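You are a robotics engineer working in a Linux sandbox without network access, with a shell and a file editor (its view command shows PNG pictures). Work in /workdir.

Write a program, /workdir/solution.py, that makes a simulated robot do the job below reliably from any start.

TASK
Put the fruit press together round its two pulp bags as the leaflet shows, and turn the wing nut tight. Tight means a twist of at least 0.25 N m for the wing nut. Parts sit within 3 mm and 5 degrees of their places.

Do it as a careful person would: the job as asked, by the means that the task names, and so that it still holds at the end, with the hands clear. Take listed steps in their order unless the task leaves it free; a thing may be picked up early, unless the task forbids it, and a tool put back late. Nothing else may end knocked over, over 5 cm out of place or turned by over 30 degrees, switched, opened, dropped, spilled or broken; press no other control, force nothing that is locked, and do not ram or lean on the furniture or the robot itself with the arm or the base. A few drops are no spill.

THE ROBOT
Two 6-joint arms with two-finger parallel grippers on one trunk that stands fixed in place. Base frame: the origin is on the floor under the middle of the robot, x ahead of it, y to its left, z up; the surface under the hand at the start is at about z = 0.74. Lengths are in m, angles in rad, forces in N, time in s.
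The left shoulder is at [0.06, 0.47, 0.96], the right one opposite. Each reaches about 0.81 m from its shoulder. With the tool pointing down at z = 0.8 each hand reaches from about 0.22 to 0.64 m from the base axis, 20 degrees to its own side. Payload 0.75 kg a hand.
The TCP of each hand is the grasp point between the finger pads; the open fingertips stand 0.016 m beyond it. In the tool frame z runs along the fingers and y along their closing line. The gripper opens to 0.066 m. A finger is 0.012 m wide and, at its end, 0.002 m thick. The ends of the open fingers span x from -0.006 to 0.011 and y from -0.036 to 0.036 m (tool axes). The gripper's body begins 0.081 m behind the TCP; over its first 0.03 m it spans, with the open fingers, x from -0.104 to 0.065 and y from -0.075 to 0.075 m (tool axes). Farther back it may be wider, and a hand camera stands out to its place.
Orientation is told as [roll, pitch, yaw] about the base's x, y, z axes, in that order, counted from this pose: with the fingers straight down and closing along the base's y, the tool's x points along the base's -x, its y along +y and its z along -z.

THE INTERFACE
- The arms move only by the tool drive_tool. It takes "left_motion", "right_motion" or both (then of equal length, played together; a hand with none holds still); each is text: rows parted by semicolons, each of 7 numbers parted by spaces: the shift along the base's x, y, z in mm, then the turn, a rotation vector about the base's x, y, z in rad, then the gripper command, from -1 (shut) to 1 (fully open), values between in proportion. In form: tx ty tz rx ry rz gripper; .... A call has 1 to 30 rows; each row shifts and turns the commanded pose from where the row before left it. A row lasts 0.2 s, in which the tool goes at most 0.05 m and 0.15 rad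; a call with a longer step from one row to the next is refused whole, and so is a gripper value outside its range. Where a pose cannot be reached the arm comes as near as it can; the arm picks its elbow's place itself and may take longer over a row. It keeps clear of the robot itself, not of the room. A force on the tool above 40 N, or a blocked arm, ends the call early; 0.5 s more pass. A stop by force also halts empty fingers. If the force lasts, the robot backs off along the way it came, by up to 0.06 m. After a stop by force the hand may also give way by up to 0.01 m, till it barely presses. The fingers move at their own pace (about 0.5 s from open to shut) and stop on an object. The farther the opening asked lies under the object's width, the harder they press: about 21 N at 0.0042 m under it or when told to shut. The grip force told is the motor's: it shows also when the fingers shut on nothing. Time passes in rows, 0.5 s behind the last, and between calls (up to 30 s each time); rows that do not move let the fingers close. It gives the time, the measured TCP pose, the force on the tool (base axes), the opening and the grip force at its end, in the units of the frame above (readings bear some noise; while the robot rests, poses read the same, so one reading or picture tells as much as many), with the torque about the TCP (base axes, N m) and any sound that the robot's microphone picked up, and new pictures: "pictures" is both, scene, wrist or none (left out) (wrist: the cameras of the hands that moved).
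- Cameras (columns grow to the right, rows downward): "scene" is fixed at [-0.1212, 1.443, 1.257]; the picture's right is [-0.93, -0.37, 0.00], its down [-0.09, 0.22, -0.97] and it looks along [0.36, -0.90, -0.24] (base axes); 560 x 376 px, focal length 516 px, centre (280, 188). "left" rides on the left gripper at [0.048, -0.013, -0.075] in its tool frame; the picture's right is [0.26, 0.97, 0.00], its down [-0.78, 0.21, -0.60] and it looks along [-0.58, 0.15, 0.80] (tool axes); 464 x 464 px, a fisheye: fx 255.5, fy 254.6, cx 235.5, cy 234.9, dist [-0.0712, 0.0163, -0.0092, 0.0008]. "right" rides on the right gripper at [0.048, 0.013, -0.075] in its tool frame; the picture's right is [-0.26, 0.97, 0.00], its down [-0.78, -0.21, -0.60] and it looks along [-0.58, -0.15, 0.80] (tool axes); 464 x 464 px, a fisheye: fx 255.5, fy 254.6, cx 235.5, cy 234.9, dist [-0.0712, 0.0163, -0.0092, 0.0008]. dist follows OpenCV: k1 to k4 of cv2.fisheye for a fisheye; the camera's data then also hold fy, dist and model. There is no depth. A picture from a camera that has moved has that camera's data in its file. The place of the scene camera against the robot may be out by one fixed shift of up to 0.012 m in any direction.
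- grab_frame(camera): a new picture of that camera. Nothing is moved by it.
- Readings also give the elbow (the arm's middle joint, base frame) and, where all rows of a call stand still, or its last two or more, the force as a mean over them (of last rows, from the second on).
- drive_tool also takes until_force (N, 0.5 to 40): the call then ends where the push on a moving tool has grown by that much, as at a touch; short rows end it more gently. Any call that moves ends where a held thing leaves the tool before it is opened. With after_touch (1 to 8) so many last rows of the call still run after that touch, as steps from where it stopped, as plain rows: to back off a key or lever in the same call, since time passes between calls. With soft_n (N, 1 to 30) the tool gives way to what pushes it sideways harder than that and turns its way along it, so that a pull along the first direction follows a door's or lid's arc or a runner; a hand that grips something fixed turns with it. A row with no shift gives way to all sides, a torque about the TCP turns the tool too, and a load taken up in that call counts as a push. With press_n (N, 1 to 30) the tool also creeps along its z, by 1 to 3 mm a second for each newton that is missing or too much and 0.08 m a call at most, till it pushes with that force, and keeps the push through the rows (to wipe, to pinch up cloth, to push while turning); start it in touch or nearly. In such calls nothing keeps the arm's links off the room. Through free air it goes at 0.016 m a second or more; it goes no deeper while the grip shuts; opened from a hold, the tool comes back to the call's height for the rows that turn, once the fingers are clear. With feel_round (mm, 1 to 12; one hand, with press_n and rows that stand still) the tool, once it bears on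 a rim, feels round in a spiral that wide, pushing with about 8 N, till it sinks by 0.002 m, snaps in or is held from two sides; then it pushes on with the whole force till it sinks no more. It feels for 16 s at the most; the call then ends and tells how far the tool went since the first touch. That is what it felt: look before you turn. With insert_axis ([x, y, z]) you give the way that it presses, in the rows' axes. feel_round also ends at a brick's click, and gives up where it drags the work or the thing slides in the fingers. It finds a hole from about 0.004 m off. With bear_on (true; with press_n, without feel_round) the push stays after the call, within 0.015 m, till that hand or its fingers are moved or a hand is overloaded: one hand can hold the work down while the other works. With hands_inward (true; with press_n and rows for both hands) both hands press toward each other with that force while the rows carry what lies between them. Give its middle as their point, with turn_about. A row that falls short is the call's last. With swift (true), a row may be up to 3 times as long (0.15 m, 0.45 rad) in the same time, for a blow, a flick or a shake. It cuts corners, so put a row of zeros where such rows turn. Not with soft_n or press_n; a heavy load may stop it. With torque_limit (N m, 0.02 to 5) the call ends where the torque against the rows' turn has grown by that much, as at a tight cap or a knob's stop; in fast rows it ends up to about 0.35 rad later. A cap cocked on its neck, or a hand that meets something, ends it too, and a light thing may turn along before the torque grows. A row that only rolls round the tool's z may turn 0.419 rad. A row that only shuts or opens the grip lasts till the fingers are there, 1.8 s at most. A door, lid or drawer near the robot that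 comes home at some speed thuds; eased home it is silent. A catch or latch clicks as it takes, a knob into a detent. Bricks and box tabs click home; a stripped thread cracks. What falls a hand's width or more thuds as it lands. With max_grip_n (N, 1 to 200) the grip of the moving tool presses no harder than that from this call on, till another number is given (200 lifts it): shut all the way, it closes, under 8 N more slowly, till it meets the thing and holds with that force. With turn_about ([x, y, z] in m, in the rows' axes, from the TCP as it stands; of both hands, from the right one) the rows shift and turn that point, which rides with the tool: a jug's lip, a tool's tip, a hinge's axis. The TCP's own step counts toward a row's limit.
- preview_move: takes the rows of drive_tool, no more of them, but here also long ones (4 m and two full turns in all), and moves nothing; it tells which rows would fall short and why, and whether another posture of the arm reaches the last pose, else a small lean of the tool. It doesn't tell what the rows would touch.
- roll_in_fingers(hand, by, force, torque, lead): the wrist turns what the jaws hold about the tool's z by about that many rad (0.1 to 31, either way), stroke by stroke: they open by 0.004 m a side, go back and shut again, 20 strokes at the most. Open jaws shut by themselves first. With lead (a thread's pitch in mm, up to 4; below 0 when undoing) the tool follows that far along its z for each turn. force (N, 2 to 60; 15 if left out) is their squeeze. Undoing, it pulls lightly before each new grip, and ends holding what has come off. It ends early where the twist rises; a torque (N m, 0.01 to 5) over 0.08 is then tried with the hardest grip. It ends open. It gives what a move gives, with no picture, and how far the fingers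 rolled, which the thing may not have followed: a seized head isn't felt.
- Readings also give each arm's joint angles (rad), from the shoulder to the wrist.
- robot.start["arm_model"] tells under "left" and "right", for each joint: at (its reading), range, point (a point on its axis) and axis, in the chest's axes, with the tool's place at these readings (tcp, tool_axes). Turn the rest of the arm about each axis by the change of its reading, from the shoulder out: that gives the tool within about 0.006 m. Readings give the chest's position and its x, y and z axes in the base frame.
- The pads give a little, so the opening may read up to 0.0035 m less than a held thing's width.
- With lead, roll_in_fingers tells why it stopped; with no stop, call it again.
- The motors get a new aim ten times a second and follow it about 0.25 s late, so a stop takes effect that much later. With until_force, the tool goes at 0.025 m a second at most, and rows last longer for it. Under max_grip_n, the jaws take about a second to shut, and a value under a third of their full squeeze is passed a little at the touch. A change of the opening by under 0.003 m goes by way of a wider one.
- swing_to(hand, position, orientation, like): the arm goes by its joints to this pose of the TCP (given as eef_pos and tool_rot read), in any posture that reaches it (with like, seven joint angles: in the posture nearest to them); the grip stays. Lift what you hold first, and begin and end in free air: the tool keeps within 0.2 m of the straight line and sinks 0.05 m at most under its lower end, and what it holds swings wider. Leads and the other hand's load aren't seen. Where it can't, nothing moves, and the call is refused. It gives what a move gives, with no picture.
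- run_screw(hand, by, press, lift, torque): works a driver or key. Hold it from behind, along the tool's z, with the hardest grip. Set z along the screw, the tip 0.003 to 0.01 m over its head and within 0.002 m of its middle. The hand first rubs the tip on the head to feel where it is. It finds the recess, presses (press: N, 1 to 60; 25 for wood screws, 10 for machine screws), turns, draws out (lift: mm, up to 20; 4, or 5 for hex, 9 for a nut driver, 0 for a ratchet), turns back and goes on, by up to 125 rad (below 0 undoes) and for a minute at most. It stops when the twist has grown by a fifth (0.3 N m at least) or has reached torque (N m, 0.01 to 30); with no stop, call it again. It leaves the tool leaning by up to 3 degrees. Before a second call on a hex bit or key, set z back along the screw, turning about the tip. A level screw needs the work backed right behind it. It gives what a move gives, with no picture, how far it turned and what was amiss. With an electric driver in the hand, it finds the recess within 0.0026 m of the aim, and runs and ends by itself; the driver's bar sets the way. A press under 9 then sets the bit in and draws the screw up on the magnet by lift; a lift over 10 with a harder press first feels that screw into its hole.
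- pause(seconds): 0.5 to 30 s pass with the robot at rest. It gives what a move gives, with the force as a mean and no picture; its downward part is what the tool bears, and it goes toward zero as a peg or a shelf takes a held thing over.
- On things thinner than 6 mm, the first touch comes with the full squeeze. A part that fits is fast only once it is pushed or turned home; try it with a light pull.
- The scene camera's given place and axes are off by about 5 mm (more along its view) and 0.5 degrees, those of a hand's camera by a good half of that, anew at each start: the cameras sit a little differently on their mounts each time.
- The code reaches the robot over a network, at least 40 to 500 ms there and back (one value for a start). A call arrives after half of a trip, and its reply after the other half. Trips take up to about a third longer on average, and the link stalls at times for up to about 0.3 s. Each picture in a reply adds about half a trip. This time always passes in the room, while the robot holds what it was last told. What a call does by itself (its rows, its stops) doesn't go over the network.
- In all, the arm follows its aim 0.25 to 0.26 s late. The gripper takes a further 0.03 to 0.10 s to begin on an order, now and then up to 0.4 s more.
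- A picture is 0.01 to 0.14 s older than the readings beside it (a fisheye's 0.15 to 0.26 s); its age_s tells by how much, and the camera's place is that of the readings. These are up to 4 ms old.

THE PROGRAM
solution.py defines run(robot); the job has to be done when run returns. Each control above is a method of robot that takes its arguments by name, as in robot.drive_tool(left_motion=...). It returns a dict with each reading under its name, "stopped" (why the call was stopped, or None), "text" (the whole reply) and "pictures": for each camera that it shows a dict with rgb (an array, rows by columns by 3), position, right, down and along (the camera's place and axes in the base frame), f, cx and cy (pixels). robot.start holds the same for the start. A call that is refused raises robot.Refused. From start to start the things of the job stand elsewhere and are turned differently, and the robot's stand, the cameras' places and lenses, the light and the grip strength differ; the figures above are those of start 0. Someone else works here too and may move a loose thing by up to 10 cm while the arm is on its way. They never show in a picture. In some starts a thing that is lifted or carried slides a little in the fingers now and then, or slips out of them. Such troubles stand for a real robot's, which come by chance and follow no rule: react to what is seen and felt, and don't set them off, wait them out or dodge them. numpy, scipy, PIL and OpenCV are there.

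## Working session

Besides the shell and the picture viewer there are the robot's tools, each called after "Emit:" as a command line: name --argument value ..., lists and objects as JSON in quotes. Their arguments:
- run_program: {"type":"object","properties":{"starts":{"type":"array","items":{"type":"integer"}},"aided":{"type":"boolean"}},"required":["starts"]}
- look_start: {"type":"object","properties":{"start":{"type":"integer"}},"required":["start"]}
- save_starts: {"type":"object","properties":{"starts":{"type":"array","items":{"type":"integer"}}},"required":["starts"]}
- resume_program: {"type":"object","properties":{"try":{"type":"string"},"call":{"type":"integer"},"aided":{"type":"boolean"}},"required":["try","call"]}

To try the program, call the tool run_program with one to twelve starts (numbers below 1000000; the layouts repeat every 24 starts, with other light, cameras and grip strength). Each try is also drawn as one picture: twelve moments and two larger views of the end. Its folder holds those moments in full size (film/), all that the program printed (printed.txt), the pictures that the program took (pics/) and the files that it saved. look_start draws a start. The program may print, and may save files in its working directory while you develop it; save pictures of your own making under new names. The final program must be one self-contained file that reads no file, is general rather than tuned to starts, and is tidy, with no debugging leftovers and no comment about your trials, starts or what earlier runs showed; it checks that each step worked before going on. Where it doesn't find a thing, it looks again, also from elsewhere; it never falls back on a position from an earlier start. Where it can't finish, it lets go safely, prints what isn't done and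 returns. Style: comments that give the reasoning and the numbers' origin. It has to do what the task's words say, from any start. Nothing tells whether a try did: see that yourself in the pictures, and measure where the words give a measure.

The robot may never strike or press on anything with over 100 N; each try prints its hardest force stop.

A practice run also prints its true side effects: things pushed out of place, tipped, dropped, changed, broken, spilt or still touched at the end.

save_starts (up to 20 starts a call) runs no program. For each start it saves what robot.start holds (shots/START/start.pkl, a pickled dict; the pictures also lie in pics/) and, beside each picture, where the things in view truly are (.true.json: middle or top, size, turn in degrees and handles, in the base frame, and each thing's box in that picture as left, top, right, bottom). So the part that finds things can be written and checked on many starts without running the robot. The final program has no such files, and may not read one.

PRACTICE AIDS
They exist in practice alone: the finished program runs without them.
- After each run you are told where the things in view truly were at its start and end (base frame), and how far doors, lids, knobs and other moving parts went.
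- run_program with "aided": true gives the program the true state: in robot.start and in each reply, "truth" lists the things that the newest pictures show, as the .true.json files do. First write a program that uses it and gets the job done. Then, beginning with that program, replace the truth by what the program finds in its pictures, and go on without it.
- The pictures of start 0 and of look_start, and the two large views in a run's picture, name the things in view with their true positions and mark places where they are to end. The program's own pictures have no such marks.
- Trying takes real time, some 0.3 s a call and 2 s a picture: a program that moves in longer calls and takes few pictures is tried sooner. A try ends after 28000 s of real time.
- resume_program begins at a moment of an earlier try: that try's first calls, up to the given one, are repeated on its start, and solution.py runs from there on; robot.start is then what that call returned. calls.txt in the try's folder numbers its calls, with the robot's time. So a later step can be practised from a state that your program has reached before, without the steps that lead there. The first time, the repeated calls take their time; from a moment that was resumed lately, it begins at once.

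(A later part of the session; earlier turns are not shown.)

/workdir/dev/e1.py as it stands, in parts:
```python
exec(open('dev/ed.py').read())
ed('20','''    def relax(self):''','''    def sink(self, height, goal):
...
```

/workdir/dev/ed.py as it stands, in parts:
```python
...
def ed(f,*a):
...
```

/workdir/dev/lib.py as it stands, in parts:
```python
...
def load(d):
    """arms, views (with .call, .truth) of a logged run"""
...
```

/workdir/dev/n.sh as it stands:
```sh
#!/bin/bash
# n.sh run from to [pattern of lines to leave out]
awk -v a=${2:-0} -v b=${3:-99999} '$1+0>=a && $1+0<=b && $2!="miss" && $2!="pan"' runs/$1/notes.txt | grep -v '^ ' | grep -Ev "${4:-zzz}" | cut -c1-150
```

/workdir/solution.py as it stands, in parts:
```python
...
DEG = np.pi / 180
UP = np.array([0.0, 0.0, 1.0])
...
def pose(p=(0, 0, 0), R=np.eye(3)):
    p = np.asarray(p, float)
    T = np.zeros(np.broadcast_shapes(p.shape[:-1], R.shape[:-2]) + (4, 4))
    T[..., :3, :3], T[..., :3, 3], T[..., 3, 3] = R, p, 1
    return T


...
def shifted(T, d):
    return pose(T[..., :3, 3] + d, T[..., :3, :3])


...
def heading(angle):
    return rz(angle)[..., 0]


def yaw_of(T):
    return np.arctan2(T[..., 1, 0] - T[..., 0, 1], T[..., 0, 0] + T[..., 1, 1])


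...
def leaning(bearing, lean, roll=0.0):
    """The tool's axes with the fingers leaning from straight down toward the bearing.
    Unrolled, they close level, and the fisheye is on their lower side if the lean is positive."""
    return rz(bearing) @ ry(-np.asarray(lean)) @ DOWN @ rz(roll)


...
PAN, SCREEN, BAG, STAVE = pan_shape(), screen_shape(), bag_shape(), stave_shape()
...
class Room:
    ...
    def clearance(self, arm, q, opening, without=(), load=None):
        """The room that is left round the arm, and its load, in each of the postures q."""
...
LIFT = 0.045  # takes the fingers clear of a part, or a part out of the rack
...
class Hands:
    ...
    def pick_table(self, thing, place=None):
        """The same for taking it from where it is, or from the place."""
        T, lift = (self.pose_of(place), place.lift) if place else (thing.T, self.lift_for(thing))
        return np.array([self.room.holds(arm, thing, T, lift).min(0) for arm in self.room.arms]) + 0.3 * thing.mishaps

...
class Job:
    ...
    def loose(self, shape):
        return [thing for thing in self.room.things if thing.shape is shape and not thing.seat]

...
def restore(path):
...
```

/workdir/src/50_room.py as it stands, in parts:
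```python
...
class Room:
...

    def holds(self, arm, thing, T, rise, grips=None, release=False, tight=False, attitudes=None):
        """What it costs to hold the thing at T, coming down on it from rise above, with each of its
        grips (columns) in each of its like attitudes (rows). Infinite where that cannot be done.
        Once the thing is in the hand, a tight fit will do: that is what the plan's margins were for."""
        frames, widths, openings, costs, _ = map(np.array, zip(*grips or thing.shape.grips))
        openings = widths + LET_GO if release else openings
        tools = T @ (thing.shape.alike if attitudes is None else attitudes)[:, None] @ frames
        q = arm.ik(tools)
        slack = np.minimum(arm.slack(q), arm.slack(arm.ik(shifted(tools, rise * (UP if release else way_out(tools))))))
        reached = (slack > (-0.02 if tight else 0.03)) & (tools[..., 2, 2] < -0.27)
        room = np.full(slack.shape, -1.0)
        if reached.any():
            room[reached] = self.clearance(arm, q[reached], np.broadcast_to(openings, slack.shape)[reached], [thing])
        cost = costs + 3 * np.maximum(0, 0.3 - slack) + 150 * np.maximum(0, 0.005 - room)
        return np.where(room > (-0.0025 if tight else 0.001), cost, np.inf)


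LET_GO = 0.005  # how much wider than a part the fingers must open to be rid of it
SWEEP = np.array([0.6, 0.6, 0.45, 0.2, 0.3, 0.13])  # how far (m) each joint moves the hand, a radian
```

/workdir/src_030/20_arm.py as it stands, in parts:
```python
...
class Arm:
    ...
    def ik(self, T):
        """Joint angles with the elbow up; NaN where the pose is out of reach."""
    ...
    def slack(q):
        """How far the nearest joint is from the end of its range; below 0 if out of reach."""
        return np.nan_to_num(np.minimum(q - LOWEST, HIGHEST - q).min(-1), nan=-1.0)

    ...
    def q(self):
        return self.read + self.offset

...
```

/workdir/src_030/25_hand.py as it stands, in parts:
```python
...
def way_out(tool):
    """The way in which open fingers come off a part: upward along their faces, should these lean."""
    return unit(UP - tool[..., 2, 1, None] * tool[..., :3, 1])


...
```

Emit:
run_program --starts '[1024,1025,1026,1027,1028,1029,1030,1031,1032,1033]' --aided false

```text
start 1024: the program ran to its end; ended at 1782 s after 952 calls; force stops 0; side effects: none; picture: runs/031_start1024/film.png
truly, at the start (base frame, m): press pan middle [0.499, -0.016, 0.84], turned -90.0 degrees; drain screen middle [0.335, -0.354, 0.761], turned -39.0 degrees; pulp bag middle [0.466, 0.298, 0.79], turned -71.0 degrees; pulp bag middle [0.326, -0.034, 0.78], turned -96.0 degrees; stave middle [0.59, 0.368, 0.805], turned -90.0 degrees; stave middle [0.59, 0.296, 0.805], turned -90.0 degrees; stave middle [0.59, 0.224, 0.805], turned -90.0 degrees; stave middle [0.59, 0.152, 0.805], turned -90.0 degrees; stave middle [0.525, 0.368, 0.805], turned -90.0 degrees; stave middle [0.525, 0.296, 0.805], turned -90.0 degrees; stave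 middle [0.525, 0.224, 0.805], turned -90.0 degrees; stave middle [0.525, 0.152, 0.805], turned -90.0 degrees; basket hoop middle [0.529, -0.359, 0.77], turned -4.0 degrees; pressing plate middle [0.345, -0.537, 0.772], turned -47.0 degrees; thrust washer middle [0.287, -0.134, 0.743], turned -81.0 degrees; wing nut middle [0.52, 0.429, 0.758], turned -1.0 degrees
truly, at the end (base frame, m): press pan middle [0.347, -0.066, 0.84], turned -98.0 degrees; pulp bag middle [0.39, -0.072, 0.828], turned -98.0 degrees; pulp bag middle [0.335, -0.063, 0.828], turned 83.0 degrees; stave middle [0.324, -0.018, 0.84], turned -143.0 degrees; stave middle [0.371, -0.006, 0.84], turned -8.0 degrees; stave middle [0.313, -0.105, 0.84], turned -53.0 degrees; stave middle [0.424, -0.076, 0.84], turned -98.0 degrees; stave middle [0.354, -0.129, 0.84], turned 172.0 degrees; stave middle [0.4, -0.117, 0.84], turned -143.0 degrees; stave middle [0.301, -0.059, 0.84], turned -98.0 degrees; stave middle [0.412, -0.03, 0.84], turned -53.0 degrees; basket hoop middle [0.363, -0.066, 0.897], turned 83.0 degrees; pressing plate middle [0.363, -0.066, 0.893], turned 44.0 degrees; thrust washer middle [0.363, -0.067, 0.921], turned -96.0 degrees; wing nut middle [0.362, -0.068, 0.942], turned -60.0 degrees; muslin middle [0.4, -0.733, 0.759], its own corners [[0.305, -0.773, 0.741], [0.348, -0.7, 0.741], [0.453, -0.709, 0.741], [0.394, -0.804, 0.742]], 23% lying open
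The press is together and its wing nut is tight.

start 1025: the program ran to its end; ended at 1738 s after 898 calls; force stops 0; side effects: none; picture: runs/031_start1025/film.png
truly, at the start (base frame, m): press pan middle [0.505, -0.022, 0.84], turned -87.0 degrees; drain screen middle [0.374, -0.286, 0.761], turned 73.0 degrees; pulp bag middle [0.467, 0.441, 0.78], turned 175.0 degrees; pulp bag middle [0.391, 0.26, 0.79], turned 91.0 degrees; stave middle [0.59, 0.368, 0.805], turned -90.0 degrees; stave middle [0.59, 0.296, 0.805], turned -90.0 degrees; stave middle [0.59, 0.224, 0.805], turned -90.0 degrees; stave middle [0.59, 0.152, 0.805], turned -90.0 degrees; stave middle [0.525, 0.368, 0.805], turned -90.0 degrees; stave middle [0.525, 0.296, 0.805], turned -90.0 degrees; stave middle [0.525, 0.224, 0.805], turned -90.0 degrees; stave middle [0.525, 0.152, 0.805], turned -90.0 degrees; basket hoop middle [0.579, -0.378, 0.77], turned -41.0 degrees; pressing plate middle [0.336, -0.438, 0.775], turned 153.0 degrees; thrust washer middle [0.404, 0.363, 0.753], turned -147.0 degrees; wing nut middle [0.301, 0.093, 0.758], turned 34.0 degrees
truly, at the end (base frame, m): press pan middle [0.347, -0.07, 0.84], turned -98.0 degrees; stave middle [0.37, -0.01, 0.84], turned -8.0 degrees; stave middle [0.324, -0.023, 0.84], turned -143.0 degrees; stave middle [0.4, -0.122, 0.84], turned -143.0 degrees; stave middle [0.423, -0.081, 0.84], turned -98.0 degrees; stave middle [0.354, -0.134, 0.84], turned 172.0 degrees; stave middle [0.3, -0.064, 0.84], turned -98.0 degrees; stave middle [0.412, -0.035, 0.84], turned -53.0 degrees; stave middle [0.312, -0.11, 0.84], turned -53.0 degrees; basket hoop middle [0.363, -0.072, 0.897], turned -98.0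 degrees; pressing plate middle [0.362, -0.071, 0.893], turned -143.0 degrees; thrust washer middle [0.362, -0.071, 0.921], turned -151.0 degrees; wing nut middle [0.362, -0.072, 0.942], turned -60.0 degrees; muslin middle [0.4, -0.733, 0.759], its own corners [[0.305, -0.773, 0.741], [0.348, -0.7, 0.741], [0.453, -0.709, 0.741], [0.394, -0.804, 0.742]], 23% lying open
Setback: the basket hoop slipped out of the fingers.
The press is together and its wing nut is tight.

start 1026: the program ran to its end; ended at 1413 s after 951 calls; force stops 0; side effects: none; picture: runs/031_start1026/film.png
truly, at the start (base frame, m): press pan middle [0.48, -0.027, 0.84], turned -98.0 degrees; drain screen middle [0.35, -0.256, 0.761], turned -163.0 degrees; pulp bag middle [0.417, 0.184, 0.79], turned 80.0 degrees; pulp bag middle [0.526, 0.442, 0.78], turned -170.0 degrees; stave middle [0.59, 0.368, 0.805], turned -90.0 degrees; stave middle [0.59, 0.296, 0.805], turned -90.0 degrees; stave middle [0.59, 0.224, 0.805], turned -90.0 degrees; stave middle [0.59, 0.152, 0.805], turned -90.0 degrees; stave middle [0.525, 0.368, 0.805], turned -90.0 degrees; stave middle [0.525, 0.296, 0.805], turned -90.0 degrees; stave middle [0.525, 0.224, 0.805], turned -90.0 degrees; stave middle [0.525, 0.152, 0.805], turned -90.0 degrees; basket hoop middle [0.554, -0.391, 0.77], turned 142.0 degrees; pressing plate middle [0.342, -0.466, 0.774], turned 59.0 degrees; thrust washer middle [0.314, 0.215, 0.753], turned -77.0 degrees; wing nut middle [0.301, 0.323, 0.768], turned 112.0 degrees
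truly, at the end (base frame, m): press pan middle [0.351, -0.055, 0.84], turned -103.0 degrees; pulp bag middle [0.394, -0.065, 0.828], turned -103.0 degrees; pulp bag middle [0.341, -0.052, 0.828], turned 77.0 degrees; stave middle [0.427, -0.073, 0.84], turned -103.0 degrees; stave middle [0.305, -0.045, 0.84], turned -103.0 degrees; stave middle [0.419, -0.026, 0.84], turned -58.0 degrees; stave middle [0.399, -0.111, 0.84], turned 32.0 degrees; stave middle [0.352, -0.12, 0.84], turned -13.0 degrees; stave middle [0.38, 0.002, 0.84], turned -13.0 degrees; stave middle [0.333, -0.006, 0.84], turned -148.0 degrees; stave middle [0.313, -0.092, 0.84], turned -58.0 degrees; basket hoop middle [0.366, -0.058, 0.897], turned -102.0 degrees; pressing plate middle [0.367, -0.058, 0.893], turned 149.0 degrees; thrust washer middle [0.367, -0.058, 0.921], turned -41.0 degrees; wing nut middle [0.366, -0.059, 0.942], turned 50.0 degrees; muslin middle [0.4, -0.733, 0.759], its own corners [[0.305, -0.773, 0.741], [0.348, -0.7, 0.741], [0.454, -0.708, 0.741], [0.394, -0.804, 0.742]], 23% lying open
The press is together and its wing nut is tight.

start 1027: the program ran to its end; ended at 1424 s after 879 calls; force stops 0; side effects: none; picture: runs/031_start1027/film.png
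truly, at the start (base frame, m): press pan middle [0.561, 0.025, 0.84], turned -91.0 degrees; drain screen middle [0.415, -0.25, 0.761], turned -114.0 degrees; pulp bag middle [0.489, 0.448, 0.79], turned 7.0 degrees; pulp bag middle [0.381, -0.016, 0.78], turned -99.0 degrees; stave middle [0.64, 0.418, 0.805], turned -90.0 degrees; stave middle [0.64, 0.346, 0.805], turned -90.0 degrees; stave middle [0.64, 0.274, 0.805], turned -90.0 degrees; stave middle [0.64, 0.202, 0.805], turned -90.0 degrees; stave middle [0.575, 0.418, 0.805], turned -90.0 degrees; stave middle [0.575, 0.346, 0.805], turned -90.0 degrees; stave middle [0.575, 0.274, 0.805], turned -90.0 degrees; stave middle [0.575, 0.202, 0.805], turned -90.0 degrees; basket hoop middle [0.592, -0.33, 0.77], turned 0.0 degrees; pressing plate middle [0.348, -0.396, 0.775], turned -76.0 degrees; thrust washer middle [0.37, 0.181, 0.753], turned 116.0 degrees; wing nut middle [0.372, 0.444, 0.768], turned -88.0 degrees
truly, at the end (base frame, m): press pan middle [0.361, 0.085, 0.84], turned -76.0 degrees; stave middle [0.361, 0.149, 0.84], turned -166.0 degrees; stave middle [0.43, 0.057, 0.84], turned -121.0 degrees; stave middle [0.323, 0.12, 0.84], turned -121.0 degrees; stave middle [0.408, 0.142, 0.84], turned 149.0 degrees; stave middle [0.391, 0.028, 0.84], turned 14.0 degrees; stave middle [0.344, 0.035, 0.84], turned -31.0 degrees; stave middle [0.437, 0.104, 0.84], turned -76.0 degrees; stave middle [0.316, 0.073, 0.84], turned -76.0 degrees; basket hoop middle [0.376, 0.089, 0.897], turned 105.0 degrees; pressing plate middle [0.377, 0.089, 0.893], turned 31.0 degrees; thrust washer middle [0.376, 0.089, 0.921], turned 110.0 degrees; wing nut middle [0.376, 0.088, 0.942], turned -165.0 degrees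; muslin middle [0.45, -0.683, 0.759], its own corners [[0.355, -0.723, 0.741], [0.398, -0.65, 0.741], [0.503, -0.659, 0.741], [0.444, -0.754, 0.742]], 23% lying open
Setback: the thrust washer slipped out of the fingers.
Setback: the pulp bag slipped out of the fingers.
The press is together and its wing nut is tight.

start 1028: the program ran to its end; ended at 1551 s after 928 calls; force stops 0; side effects: none; picture: runs/031_start1028/film.png
truly, at the start (base frame, m): press pan middle [0.49, -0.036, 0.84], turned -86.0 degrees; drain screen middle [0.348, -0.279, 0.761], turned -137.0 degrees; pulp bag middle [0.434, 0.34, 0.79], turned -92.0 degrees; pulp bag middle [0.429, 0.196, 0.79], turned -92.0 degrees; stave middle [0.588, 0.37, 0.805], turned -92.0 degrees; stave middle [0.585, 0.298, 0.805], turned -92.0 degrees; stave middle [0.582, 0.226, 0.805], turned -92.0 degrees; stave middle [0.579, 0.155, 0.805], turned -92.0 degrees; stave middle [0.523, 0.373, 0.805], turned -92.0 degrees; stave middle [0.52, 0.301, 0.805], turned -92.0 degrees; stave middle [0.517, 0.229, 0.805], turned -92.0 degrees; stave middle [0.514, 0.157, 0.805], turned -92.0 degrees; basket hoop middle [0.608, -0.39, 0.77], turned -162.0 degrees; pressing plate middle [0.377, -0.463, 0.775], turned -113.0 degrees; thrust washer middle [0.309, 0.228, 0.753], turned -33.0 degrees; wing nut middle [0.33, 0.399, 0.768], turned 36.0 degrees
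truly, at the end (base frame, m): press pan middle [0.342, -0.076, 0.84], turned -98.0 degrees; stave middle [0.307, -0.116, 0.84], turned -53.0 degrees; stave middle [0.296, -0.069, 0.84], turned -98.0 degrees; stave middle [0.419, -0.087, 0.84], turned -98.0 degrees; stave middle [0.394, -0.128, 0.84], turned -143.0 degrees; stave middle [0.366, -0.016, 0.84], turned -8.0 degrees; basket hoop middle [0.358, -0.078, 0.897], turned -97.0 degrees; pressing plate middle [0.358, -0.077, 0.893], turned -67.0 degrees; thrust washer middle [0.358, -0.078, 0.921], turned -7.0 degrees; wing nut middle [0.357, -0.078, 0.942], turned -65.0 degrees; muslin middle [0.4, -0.733, 0.759], its own corners [[0.305, -0.773, 0.741], [0.348, -0.7, 0.741], [0.454, -0.708, 0.741], [0.394, -0.804, 0.742]], 23% lying open
Setback: the basket hoop slipped out of the fingers.
The press is together and its wing nut is tight.

start 1029: the program ran to its end; ended at 2025 s after 1068 calls; force stops 0; side effects: none; picture: runs/031_start1029/film.png
truly, at the start (base frame, m): press pan middle [0.439, -0.131, 0.84], turned 86.0 degrees; drain screen middle [0.283, -0.386, 0.761], turned 160.0 degrees; pulp bag middle [0.599, 0.337, 0.78], turned -173.0 degrees; pulp bag middle [0.618, 0.202, 0.78], turned 169.0 degrees; stave middle [0.534, 0.267, 0.805], turned -93.0 degrees; stave middle [0.53, 0.195, 0.805], turned -93.0 degrees; stave middle [0.527, 0.123, 0.805], turned -93.0 degrees; stave middle [0.523, 0.051, 0.805], turned -93.0 degrees; stave middle [0.469, 0.27, 0.805], turned -93.0 degrees; stave middle [0.466, 0.198, 0.805], turned -93.0 degrees; stave middle [0.462, 0.126, 0.805], turned -93.0 degrees; stave middle [0.458, 0.055, 0.805], turned -93.0 degrees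; basket hoop middle [0.514, -0.484, 0.77], turned 56.0 degrees; pressing plate middle [0.332, -0.633, 0.771], turned -45.0 degrees; thrust washer middle [0.35, 0.119, 0.753], turned 30.0 degrees; wing nut middle [0.331, 0.277, 0.768], turned 112.0 degrees
truly, at the end (base frame, m): press pan middle [0.428, -0.126, 0.84], turned 85.0 degrees; pulp bag middle [0.386, -0.123, 0.828], turned 85.0 degrees; stave middle [0.418, -0.063, 0.84], turned 175.0 degrees; stave middle [0.373, -0.077, 0.84], turned -140.0 degrees; stave middle [0.351, -0.12, 0.84], turned -95.0 degrees; stave middle [0.407, -0.187, 0.84], turned 175.0 degrees; stave middle [0.365, -0.165, 0.84], turned -50.0 degrees; stave middle [0.453, -0.173, 0.84], turned -140.0 degrees; stave middle [0.461, -0.085, 0.84], turned -50.0 degrees; basket hoop middle [0.412, -0.124, 0.897], turned 85.0 degrees; pressing plate middle [0.414, -0.124, 0.893], turned 39.0 degrees; thrust washer middle [0.414, -0.125, 0.921], turned -13.0 degrees; wing nut middle [0.413, -0.125, 0.942], turned -90.0 degrees; muslin middle [0.35, -0.833, 0.759], its own corners [[0.255, -0.873, 0.741], [0.298, -0.8, 0.741], [0.403, -0.809, 0.741], [0.344, -0.904, 0.742]], 23% lying open
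The press is together and its wing nut is tight.

start 1030: the program ran to its end; ended at 445 s after 231 calls; force stops 0; side effects: none; picture: runs/031_start1030/film.png
truly, at the start (base frame, m): press pan middle [0.567, -0.003, 0.84], turned -91.0 degrees; drain screen middle [0.415, -0.217, 0.761], turned 88.0 degrees; pulp bag middle [0.484, 0.442, 0.79], turned 91.0 degrees; pulp bag middle [0.736, 0.353, 0.78], turned -72.0 degrees; stave middle [0.639, 0.421, 0.805], turned -92.0 degrees; stave middle [0.636, 0.349, 0.805], turned -92.0 degrees; stave middle [0.634, 0.277, 0.805], turned -92.0 degrees; stave middle [0.631, 0.205, 0.805], turned -92.0 degrees; stave middle [0.574, 0.423, 0.805], turned -92.0 degrees; stave middle [0.572, 0.351, 0.805], turned -92.0 degrees; stave middle [0.569, 0.279, 0.805], turned -92.0 degrees; stave middle [0.566, 0.207, 0.805], turned -92.0 degrees; basket hoop middle [0.6, -0.352, 0.77], turned -161.0 degrees; pressing plate middle [0.393, -0.372, 0.775], turned 138.0 degrees; thrust washer middle [0.385, 0.088, 0.743], turned 92.0 degrees; wing nut middle [0.327, 0.205, 0.763], turned -141.0 degrees
truly, at the end (base frame, m): press pan middle [0.366, 0.079, 0.84], turned -84.0 degrees; drain screen middle [0.38, 0.08, 0.796], turned 172.0 degrees; pulp bag middle [0.355, 0.078, 0.828], turned 96.0 degrees; pulp bag middle [0.836, 0.348, 0.78], turned -64.0 degrees; stave middle [0.566, 0.207, 0.805], turned -92.0 degrees; basket hoop middle [0.6, -0.352, 0.77], turned -161.0 degrees; pressing plate middle [0.393, -0.372, 0.775], turned 138.0 degrees; thrust washer middle [0.437, 0.229, 0.753], turned 105.0 degrees; wing nut middle [0.432, 0.347, 0.768], turned -123.0 degrees; muslin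 middle [0.45, -0.683, 0.759], its own corners [[0.355, -0.723, 0.741], [0.398, -0.65, 0.741], [0.503, -0.658, 0.741], [0.444, -0.754, 0.742]], 23% lying open
Setback: the pulp bag is not where it was.
Setback: no hand can take the pulp bag to its place.
Setback: no hand can take the pulp bag to its place.
Setback: no hand can take the pulp bag to its place.
Setback: no hand can take the pulp bag to its place.
Setback: no hand can take the pulp bag to its place.
Setback: no hand can take the pulp bag to its place.
Setback: no hand can take the pulp bag to its place.
Not done: not in place: pulp bag (1), stave (8), basket hoop (1), pressing plate (1), thrust washer (1), wing nut (1); the wing nut is not tight.

start 1031: the program ran to its end; ended at 1474 s after 920 calls; force stops 0; side effects: none; picture: runs/031_start1031/film.png
truly, at the start (base frame, m): press pan middle [0.507, 0.062, 0.84], turned -88.0 degrees; drain screen middle [0.305, -0.042, 0.757], turned -80.0 degrees; pulp bag middle [0.442, 0.488, 0.79], turned 134.0 degrees; pulp bag middle [0.404, 0.324, 0.79], turned 114.0 degrees; stave middle [0.59, 0.468, 0.805], turned -90.0 degrees; stave middle [0.59, 0.396, 0.805], turned -90.0 degrees; stave middle [0.59, 0.324, 0.805], turned -90.0 degrees; stave middle [0.59, 0.252, 0.805], turned -90.0 degrees; stave middle [0.525, 0.468, 0.805], turned -90.0 degrees; stave middle [0.525, 0.396, 0.805], turned -90.0 degrees; stave middle [0.525, 0.324, 0.805], turned -90.0 degrees; stave middle [0.525, 0.252, 0.805], turned -90.0 degrees; basket hoop middle [0.567, -0.268, 0.77], turned 28.0 degrees; pressing plate middle [0.385, -0.356, 0.774], turned -18.0 degrees; thrust washer middle [0.276, 0.428, 0.743], turned 32.0 degrees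; wing nut middle [0.308, 0.102, 0.758], turned 153.0 degrees
truly, at the end (base frame, m): press pan middle [0.408, 0.102, 0.84], turned -94.0 degrees; pulp bag middle [0.397, 0.1, 0.828], turned 85.0 degrees; stave middle [0.361, 0.106, 0.84], turned -94.0 degrees; stave middle [0.486, 0.096, 0.84], turned -94.0 degrees; stave middle [0.418, 0.039, 0.84], turned -4.0 degrees; stave middle [0.464, 0.053, 0.84], turned -139.0 degrees; stave middle [0.471, 0.141, 0.84], turned -49.0 degrees; stave middle [0.376, 0.061, 0.84], turned -49.0 degrees; stave middle [0.428, 0.163, 0.84], turned -4.0 degrees; stave middle [0.383, 0.148, 0.84], turned -139.0 degrees; basket hoop middle [0.424, 0.102, 0.897], turned 86.0 degrees; pressing plate middle [0.425, 0.101, 0.893], turned 145.0 degrees; thrust washer middle [0.424, 0.1, 0.921], turned -7.0 degrees; wing nut middle [0.424, 0.101, 0.942], turned -160.0 degrees; muslin middle [0.4, -0.633, 0.759], its own corners [[0.305, -0.673, 0.741], [0.348, -0.6, 0.741], [0.453, -0.609, 0.741], [0.394, -0.704, 0.742]], 23% lying open
Setback: the drain screen slipped out of the fingers.
Setback: the thrust washer slipped out of the fingers.
The press is together and its wing nut is tight.

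start 1032: the program ran to its end; ended at 1706 s after 998 calls; force stops 0; side effects: none; picture: runs/031_start1032/film.png
truly, at the start (base frame, m): press pan middle [0.473, -0.02, 0.84], turned -91.0 degrees; drain screen middle [0.36, -0.321, 0.761], turned 174.0 degrees; pulp bag middle [0.682, 0.37, 0.78], turned -34.0 degrees; pulp bag middle [0.296, 0.02, 0.78], turned -92.0 degrees; stave middle [0.593, 0.369, 0.805], turned -91.0 degrees; stave middle [0.592, 0.297, 0.805], turned -91.0 degrees; stave middle [0.591, 0.225, 0.805], turned -91.0 degrees; stave middle [0.59, 0.153, 0.805], turned -91.0 degrees; stave middle [0.528, 0.37, 0.805], turned -91.0 degrees; stave middle [0.527, 0.298, 0.805], turned -91.0 degrees; stave middle [0.526, 0.226, 0.805], turned -91.0 degrees; stave middle [0.525, 0.154, 0.805], turned -91.0 degrees; basket hoop middle [0.518, -0.308, 0.77], turned -93.0 degrees; pressing plate middle [0.424, -0.447, 0.775], turned -4.0 degrees; thrust washer middle [0.406, 0.165, 0.753], turned 64.0 degrees; wing nut middle [0.336, 0.385, 0.768], turned -45.0 degrees
truly, at the end (base frame, m): press pan middle [0.339, -0.06, 0.84], turned -96.0 degrees; pulp bag middle [0.328, -0.059, 0.828], turned 83.0 degrees; stave middle [0.306, -0.101, 0.84], turned -51.0 degrees; stave middle [0.292, -0.055, 0.84], turned -96.0 degrees; stave middle [0.393, -0.11, 0.84], turned 39.0 degrees; stave middle [0.347, -0.124, 0.84], turned 174.0 degrees; stave middle [0.403, -0.022, 0.84], turned -51.0 degrees; stave middle [0.361, 0.0, 0.84], turned -6.0 degrees; stave middle [0.315, -0.013, 0.84], turned -141.0 degrees; basket hoop middle [0.355, -0.062, 0.897], turned -96.0 degrees; pressing plate middle [0.355, -0.061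, 0.893], turned 46.0 degrees; thrust washer middle [0.354, -0.061, 0.921], turned 11.0 degrees; wing nut middle [0.354, -0.062, 0.942], turned -120.0 degrees; muslin middle [0.4, -0.733, 0.759], its own corners [[0.305, -0.773, 0.741], [0.348, -0.7, 0.741], [0.454, -0.708, 0.741], [0.394, -0.804, 0.742]], 23% lying open
The press is together and its wing nut is tight.

start 1033: the program ran to its end; ended at 1692 s after 895 calls; force stops 0; side effects: none; picture: runs/031_start1033/film.png
truly, at the start (base frame, m): press pan middle [0.494, -0.039, 0.84], turned -91.0 degrees; drain screen middle [0.367, -0.238, 0.761], turned 85.0 degrees; pulp bag middle [0.31, 0.061, 0.783], turned 101.0 degrees; pulp bag middle [0.413, 0.255, 0.79], turned 102.0 degrees; stave middle [0.59, 0.368, 0.805], turned -90.0 degrees; stave middle [0.59, 0.296, 0.805], turned -90.0 degrees; stave middle [0.59, 0.224, 0.805], turned -90.0 degrees; stave middle [0.59, 0.152, 0.805], turned -90.0 degrees; stave middle [0.525, 0.368, 0.805], turned -90.0 degrees; stave middle [0.525, 0.296, 0.805], turned -90.0 degrees; stave middle [0.525, 0.224, 0.805], turned -90.0 degrees; stave middle [0.525, 0.152, 0.805], turned -90.0 degrees; basket hoop middle [0.523, -0.304, 0.77], turned 98.0 degrees; pressing plate middle [0.322, -0.454, 0.774], turned -38.0 degrees; thrust washer middle [0.284, 0.171, 0.748], turned -133.0 degrees; wing nut middle [0.311, 0.386, 0.768], turned 135.0 degrees
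truly, at the end (base frame, m): press pan middle [0.336, -0.052, 0.84], turned -98.0 degrees; pulp bag middle [0.323, -0.05, 0.828], turned 82.0 degrees; stave middle [0.36, 0.007, 0.84], turned -8.0 degrees; stave middle [0.401, -0.017, 0.84], turned -53.0 degrees; stave middle [0.301, -0.091, 0.84], turned -53.0 degrees; stave middle [0.388, -0.104, 0.84], turned 37.0 degrees; stave middle [0.342, -0.116, 0.84], turned -8.0 degrees; stave middle [0.412, -0.064, 0.84], turned -98.0 degrees; stave middle [0.289, -0.045, 0.84], turned -98.0 degrees; stave middle [0.313, -0.004, 0.84], turned -143.0 degrees; basket hoop middle [0.35, -0.053, 0.897], turned -98.0 degrees; pressing plate middle [0.351, -0.055, 0.893], turned 39.0 degrees; thrust washer middle [0.351, -0.053, 0.921], turned -62.0 degrees; wing nut middle [0.351, -0.054, 0.942], turned -100.0 degrees; muslin middle [0.4, -0.733, 0.759], its own corners [[0.305, -0.773, 0.741], [0.348, -0.7, 0.741], [0.453, -0.709, 0.741], [0.394, -0.804, 0.742]], 23% lying open
Setback: the drain screen is not where it was.
The press is together and its wing nut is tight.
```

```bash
cd /workdir; rm -rf src_031; cp -r src src_031; cp solution.py dev/solution_031.py; dev/n.sh 031_start1030 190 231 "down|push" | head -14; sed -n 1,58p src/20_arm.py; cat > dev/t25.py <<'E'
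exec(open('/workdir/dev/lib.py').read())
job=restore(sorted(glob.glob('/workdir/runs/031_start1030/state_*.pkl'),key=os.path.getmtime)[-1]); H=job.hands; room=job.room; b=job.loose(BAG)[0]; arm=room.arms[0]
print(b.middle,yaw_of(b.T)/DEG,H.pick_table(b).min(1))
for i,g in enumerate(BAG.grips):
    tools=b.T@BAG.alike@g.T; q=arm.ik(tools); sl=arm.slack(q); up=arm.slack(arm.ik(shifted(tools,LIFT*UP)))
    for k in range(2):
        if np.isfinite(q[k]).all() and tools[k,2,2]<0: print(i,k,round(g.cost,2),'down',tools[k,2,2].round(2),'slack',sl[k].round(2),up[k].round(2),q[k],'room',room.clearance(arm,q[k:k+1],g.opening,[b]).round(4))
for lean in range(20,90,10):
  for r in (.74,.76,.78,.8,.82):
    T=pose(arm.shoulder*[1,1,0]+r*heading(-.16)+.812*UP,leaning(-.16,lean*DEG)); q=arm.ik(T); print('%5.2f'%arm.slack(q),end=' ')
  print(lean)
E
python dev/t25.py
```

```text
192 shut 0.0469 0.047 [-0.7 -0.0 0.4 4.0 -2.6 4.5]
194 held  0.739 0.75 88 0.1 [-0.4 -0.5 -0.4 -1.7 -4.9 3.0]
194 put pulp bag left True 0 0
197 held  0.685 0.686 88 0.4 [0.5 1.2 0.4 -19.8 7.9 -22.7]
204 caught 0.013 [-3.3 2.1 -18.2 10.0 13.6 -9.8] (0 1.7 10.9)
207 held  0.816 0.844 86 2.4 [0.6 0.2 -0.1 -4.9 8.8 -3.4]
207 put pulp bag left True 0 0
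210 held  0.75 0.702 87 -3.3 [0.2 0.1 -0.4 -1.6 2.6 -3.6]
218 aside [-0.7 -0.3 -1.4 -4.7 -3.5 -8.8]
225 sits pulp bag 0.744 149 [-0.9 0.5 -1.8 14.5 -1.0 1.5]
225 check 2
225 checkpoint pulp bag t 417.7 cpu 30.9 MB 269
225 next pulp bag [10.0] [inf] 0
225 relay pulp bag inf inf
# ---------------------------------------------------------------- arms
# Link lengths and joint ranges as robot.start["arm_model"] tells them. The joints are waist,
# shoulder, elbow, forearm roll, wrist pitch and hand roll. The ranges are cut short of a
# stretched elbow and a straight wrist, where drive_tool cannot follow.
UPPER_ARM, ELBOW_OFFSET, FOREARM, HAND = 0.3, 0.05955, 0.3, 0.1998
LOWEST = np.array([-1.9, -1.2, 0.42, -2.2, 0.25, -2.9])
HIGHEST = np.array([1.9, 1.17, 2.75, 2.2, 2.1, 2.9])
DOWN = np.diag([-1.0, 1.0, -1.0])  # the tool's axes at roll = pitch = yaw = 0
FLANGE = ry(np.pi / 2)  # the tool's axes in those of the last link
FULL_OPENING = 0.066


class Arm:
    """One arm. Its methods take true joint angles: the readings plus the calibrated offsets."""

    def __init__(self, robot, side):
        self.robot, self.side = robot, side
        self.sign = 1 if side == "left" else -1
        self.shoulder = np.array([0.06, 0.47 * self.sign, 0.96])
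        self.offset = np.zeros(6)
        self.take(robot.start)
        self.aim = self.plan = None  # the commanded joint angles, and where the last move was meant to end
        self.lose_aim()
        self.grip = FULL_OPENING
        picture = robot.start["pictures"][side]
        axes = np.array([picture["right"], picture["down"], picture["along"]]).T
        self.mount = inv(self.fk(self.read)) @ pose(picture["position"], rot(rotvec(axes)))  # the fisheye's
        self.mount_doubt = None
        self.table_tint = None  # how the table looks in that camera
        self.parked = False
        self.load = None  # the thing that the hand holds, and its pose in the tool's axes
        self.load_width = 0.0

    def links(self, q):
        """The tool's pose, a point on each joint's axis, and the axes."""
        q = np.moveaxis(q, -1, 0)
        waist = rz(q[0])
        upper = waist @ ry(q[1])
        fore = upper @ ry(q[2] - np.pi / 2)
        rolled = fore @ rx(q[3])
        hand = rolled @ ry(q[4]) @ rx(q[5])
        elbow = self.shoulder + upper @ [ELBOW_OFFSET, 0, UPPER_ARM]
        wrist = elbow + FOREARM * fore[..., 0]
        base = self.shoulder + 0 * elbow
        axes = [waist[..., 2], waist[..., 1], waist[..., 1], fore[..., 0], rolled[..., 1], hand[..., 0]]
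        return (pose(wrist + HAND * hand[..., 0], hand @ FLANGE),
                np.stack([base, base, elbow, wrist, wrist, wrist], -2), np.stack(axes, -2))

    def fk(self, q):
        return self.links(q)[0]

    def ik(self, T):
        """Joint angles with the elbow up; NaN where the pose is out of reach."""
        x, y, z = np.moveaxis(T[..., :3, 3] - HAND * T[..., :3, 2] - self.shoulder, -1, 0)
        upper, kink = math.hypot(UPPER_ARM, ELBOW_OFFSET), math.atan2(ELBOW_OFFSET, UPPER_ARM)
        far = np.sqrt(x * x + y * y + z * z)
        with np.errstate(invalid="ignore"):
            rise = np.arccos((upper ** 2 + far ** 2 - FOREARM ** 2) / (2 * upper * far))
[0.8364 0.3535 0.7843] 26.913518503728966 [inf inf]
35 0 1.92 down -0.63 slack -0.1 -0.04 [-0.1578  1.273   0.4443  0.2106  0.5506 -0.2657] room [0.0296]
36 0 2.22 down -0.63 slack -0.07 -0.01 [-0.1584  1.2421  0.5005  0.2204  0.526  -0.2773] room [0.0302]
37 0 2.52 down -0.63 slack -0.05 0.02 [-0.1589  1.2156  0.5477  0.2294  0.5059 -0.2878] room [0.031]
-1.00 -1.00 -1.00 -1.00 -1.00 20
-1.00 -1.00 -1.00 -1.00 -1.00 30
-1.00 -1.00 -1.00 -1.00 -1.00 40
 0.01 -1.00 -1.00 -1.00 -1.00 50
-0.17 -0.05 -1.00 -1.00 -1.00 60
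-0.94 -0.94 -0.20 -1.00 -1.00 70
-0.94 -0.94 -0.94 -1.00 -1.00 80
```

```bash
cd /workdir; python - <<'E'
import pickle
st=pickle.load(open('runs/031_start1030/log.pkl','rb'))[2]
m=st['arm_model']['left']; print({k:v for k,v in m.items() if k!='joints'} if 0 else '',str(m)[:900])
E
for d in runs/028_* runs/030_* runs/031_*; do grep -h "refound\|in press" $d/notes.txt | sed "s/^/${d#runs\/} /"; done | cut -c1-130
```

```text
 {'at': [-0.94894, 0.03246, 0.0, 1.62874, -0.00157, 1.50814, -0.9451], 'range': [[-3.05433, 3.05433], [-1.81514, 1.22173], [0.0, 0.0], [0.03491, 3.10669], [-3.05433, 3.05433], [-1.8326, 2.19911], [-3.05433, 3.05433]], 'point': [[0.06, 0.47, -0.048], [0.06, 0.47, 0.0], [0.06, 0.47, 0.0], [0.1003, 0.5263, 0.2979], [0.2164, 0.6882, 0.2799], [0.2744, 0.7691, 0.2708], [0.2726, 0.7669, 0.1661]], 'axis': [[0.0, 0.0, -1.0], [-0.8128, 0.5825, 0.0], [0.0, 0.0, 0.0], [-0.8128, 0.5825, 0.0], [-0.5801, -0.8095, 0.0903], [-0.8127, 0.5826, 0.0015], [0.0173, 0.0216, 0.9996]], 'slides': [False, False, False, False, False, False, False], 'tcp': [0.271, 0.7648, 0.0712], 'tool_axes': [[-0.9999, -0.0045, 0.0166], [-0.0048, 0.9998, -0.0215], [-0.0165, -0.0216, -0.9996]]}
028_start280 191 refound pulp bag 0.373 [0.052 0.168 0.042] 0.0175
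028_start280 571 refound pulp bag 0.54 [0.016 0.080 0.022] 1.6
028_start283 146 refound drain screen 0.881 [0.030 -0.040 0.010] 0.00309
028_start283 417 in press stave 0.234 155 -0.426 [4.9 -2.7 12.3 -39.1 -7.7 -10.0]
028_start285 296 refound stave 0.765 [-0.001 0.002 0.054] 0.00266
028_start285 492 refound stave 0.693 [-0.002 -0.001 0.054] 0.00513
028_start287 177 refound pulp bag 0.62 [0.008 -0.009 0.038] 0.00461
028_start287 513 refound basket hoop 0.793 [-0.002 -0.004 0.019] 0.00713
028_start287 626 refound wing nut 0.526 [0.017 0.023 0.004] 1.6
028_start291 539 refound pressing plate 0.806 [-0.007 -0.060 0.014] 0.00663
028_start291 610 refound wing nut 0.609 [-0.001 -0.001 0.010] 0.348
028_start301 920 in press stave 0.732 181 0.7 [0.6 0.1 -1.7 -3.6 -4.1 -8.5]
030_start1015 83 refound thrust washer 0.843 [0.080 -0.036 -0.010] 0.0057
030_start1015 100 refound thrust washer 0.861 [0.002 0.001 -0.010] 0.01
030_start1015 627 refound pressing plate 0.734 [0.002 0.000 0.021] 0.0032
030_start1017 506 refound basket hoop 0.786 [0.000 -0.001 0.020] 0.00895
030_start1018 200 refound pulp bag 0.621 [-0.011 -0.021 0.038] 0.00488
030_start1020 120 refound drain screen 0.648 [0.069 -0.068 0.011] 0.0032
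030_start1020 200 refound pulp bag 0.531 [0.004 0.053 0.014] 1.5
030_start1022 487 refound basket hoop 0.78 [0.000 -0.002 0.019] 0.00608
030_start1022 506 refound basket hoop 0.737 [0.001 -0.001 0.018] 0.00792
030_start1022 523 refound basket hoop 0.782 [-0.001 -0.003 0.018] 0.00969
030_start1023 243 refound pulp bag 0.79 [-0.012 0.011 0.029] 0.00879
031_start1025 522 refound basket hoop 0.721 [-0.008 0.007 0.014] 0.0044
031_start1027 110 refound thrust washer 0.393 [-0.002 -0.001 0.002] 0.00439
031_start1027 229 refound pulp bag 0.746 [-0.011 -0.013 0.029] 0.00914
031_start1028 546 refound basket hoop 0.82 [-0.006 0.001 0.017] 0.00283
031_start1030 184 refound pulp bag 0.679 [0.099 -0.003 0.034] 0.0161
031_start1031 133 refound drain screen 0.757 [0.001 -0.001 0.006] 0.105
031_start1031 594 refound thrust washer 0.805 [0.000 -0.000 -0.008] 0.0041
031_start1033 128 refound drain screen 0.849 [0.006 -0.090 0.007] 0.00781
```

```bash
cd /workdir; python - <<'E'
exec(open('dev/ed.py').read())
ed('50',('    def holds(','LET_GO = 0.005'),'''    def holds(self, arm, thing, T, rise, grips=None, release=False, slack=SLACK, room=0.001, attitudes=None):
        """What it costs to hold the thing at T, coming down on it from rise above, with each of its
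        grips (columns) in each of its like attitudes (rows). Infinite where the joints would have
        less than that slack, or the arm less than that room."""
        frames, widths, openings, costs, _ = map(np.array, zip(*grips or thing.shape.grips))
        openings = widths + LET_GO if release else openings
        tools = T @ (thing.shape.alike if attitudes is None else attitudes)[:, None] @ frames
        q, above = arm.ik(tools), arm.ik(shifted(tools, rise * (UP if release else way_out(tools))))
        slacks = np.minimum(arm.slack(q), arm.slack(above))
        reached = (slacks > slack) & (tools[..., 2, 2] < -0.27)
        rooms = np.full(slacks.shape, -1.0)
        if reached.any():
            rooms[reached] = self.clearance(arm, q[reached], np.broadcast_to(openings, slacks.shape)[reached], [thing])
        cost = (costs + 3 * np.maximum(0, 0.3 - slacks) + 80 * np.maximum(0, SLACK - slacks)
                + 150 * np.maximum(0, 0.005 - rooms))
        return np.where(rooms > room, cost, np.inf)


''')
E
cat dev/ed.py; tail -25 src/50_room.py | head -8;  tail -6 src/50_room.py
```

```text
"""ed(file, old, new, ...) : exact replacements"""
def ed(f,*a):
    import glob
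    f=glob.glob('/workdir/src/'+f+'*')[0] if '/' not in f else f; s=open(f).read()
    for o,n in zip(a[::2],a[1::2]):
        if isinstance(o,tuple):
            i=s.index(o[0]); j=s.index(o[1],i+(o[0]!=o[1])) if o[1] else len(s); s=s[:i]+n+s[j:]
        else:
            assert s.count(o)==1,(s.count(o),o); s=s.replace(o,n)
    open(f,'w').write(s)
                return nodes[way[1:]]
        raise NoWay("no free way for the %s arm" % arm.side)

    def holds(self, arm, thing, T, rise, grips=None, release=False, slack=SLACK, room=0.001, attitudes=None):
        """What it costs to hold the thing at T, coming down on it from rise above, with each of its
        grips (columns) in each of its like attitudes (rows). Infinite where the joints would have
        less than that slack, or the arm less than that room."""
        frames, widths, openings, costs, _ = map(np.array, zip(*grips or thing.shape.grips))


LET_GO = 0.005  # how much wider than a part the fingers must open to be rid of it
SWEEP = np.array([0.6, 0.6, 0.45, 0.2, 0.3, 0.13])  # how far (m) each joint moves the hand, a radian
```

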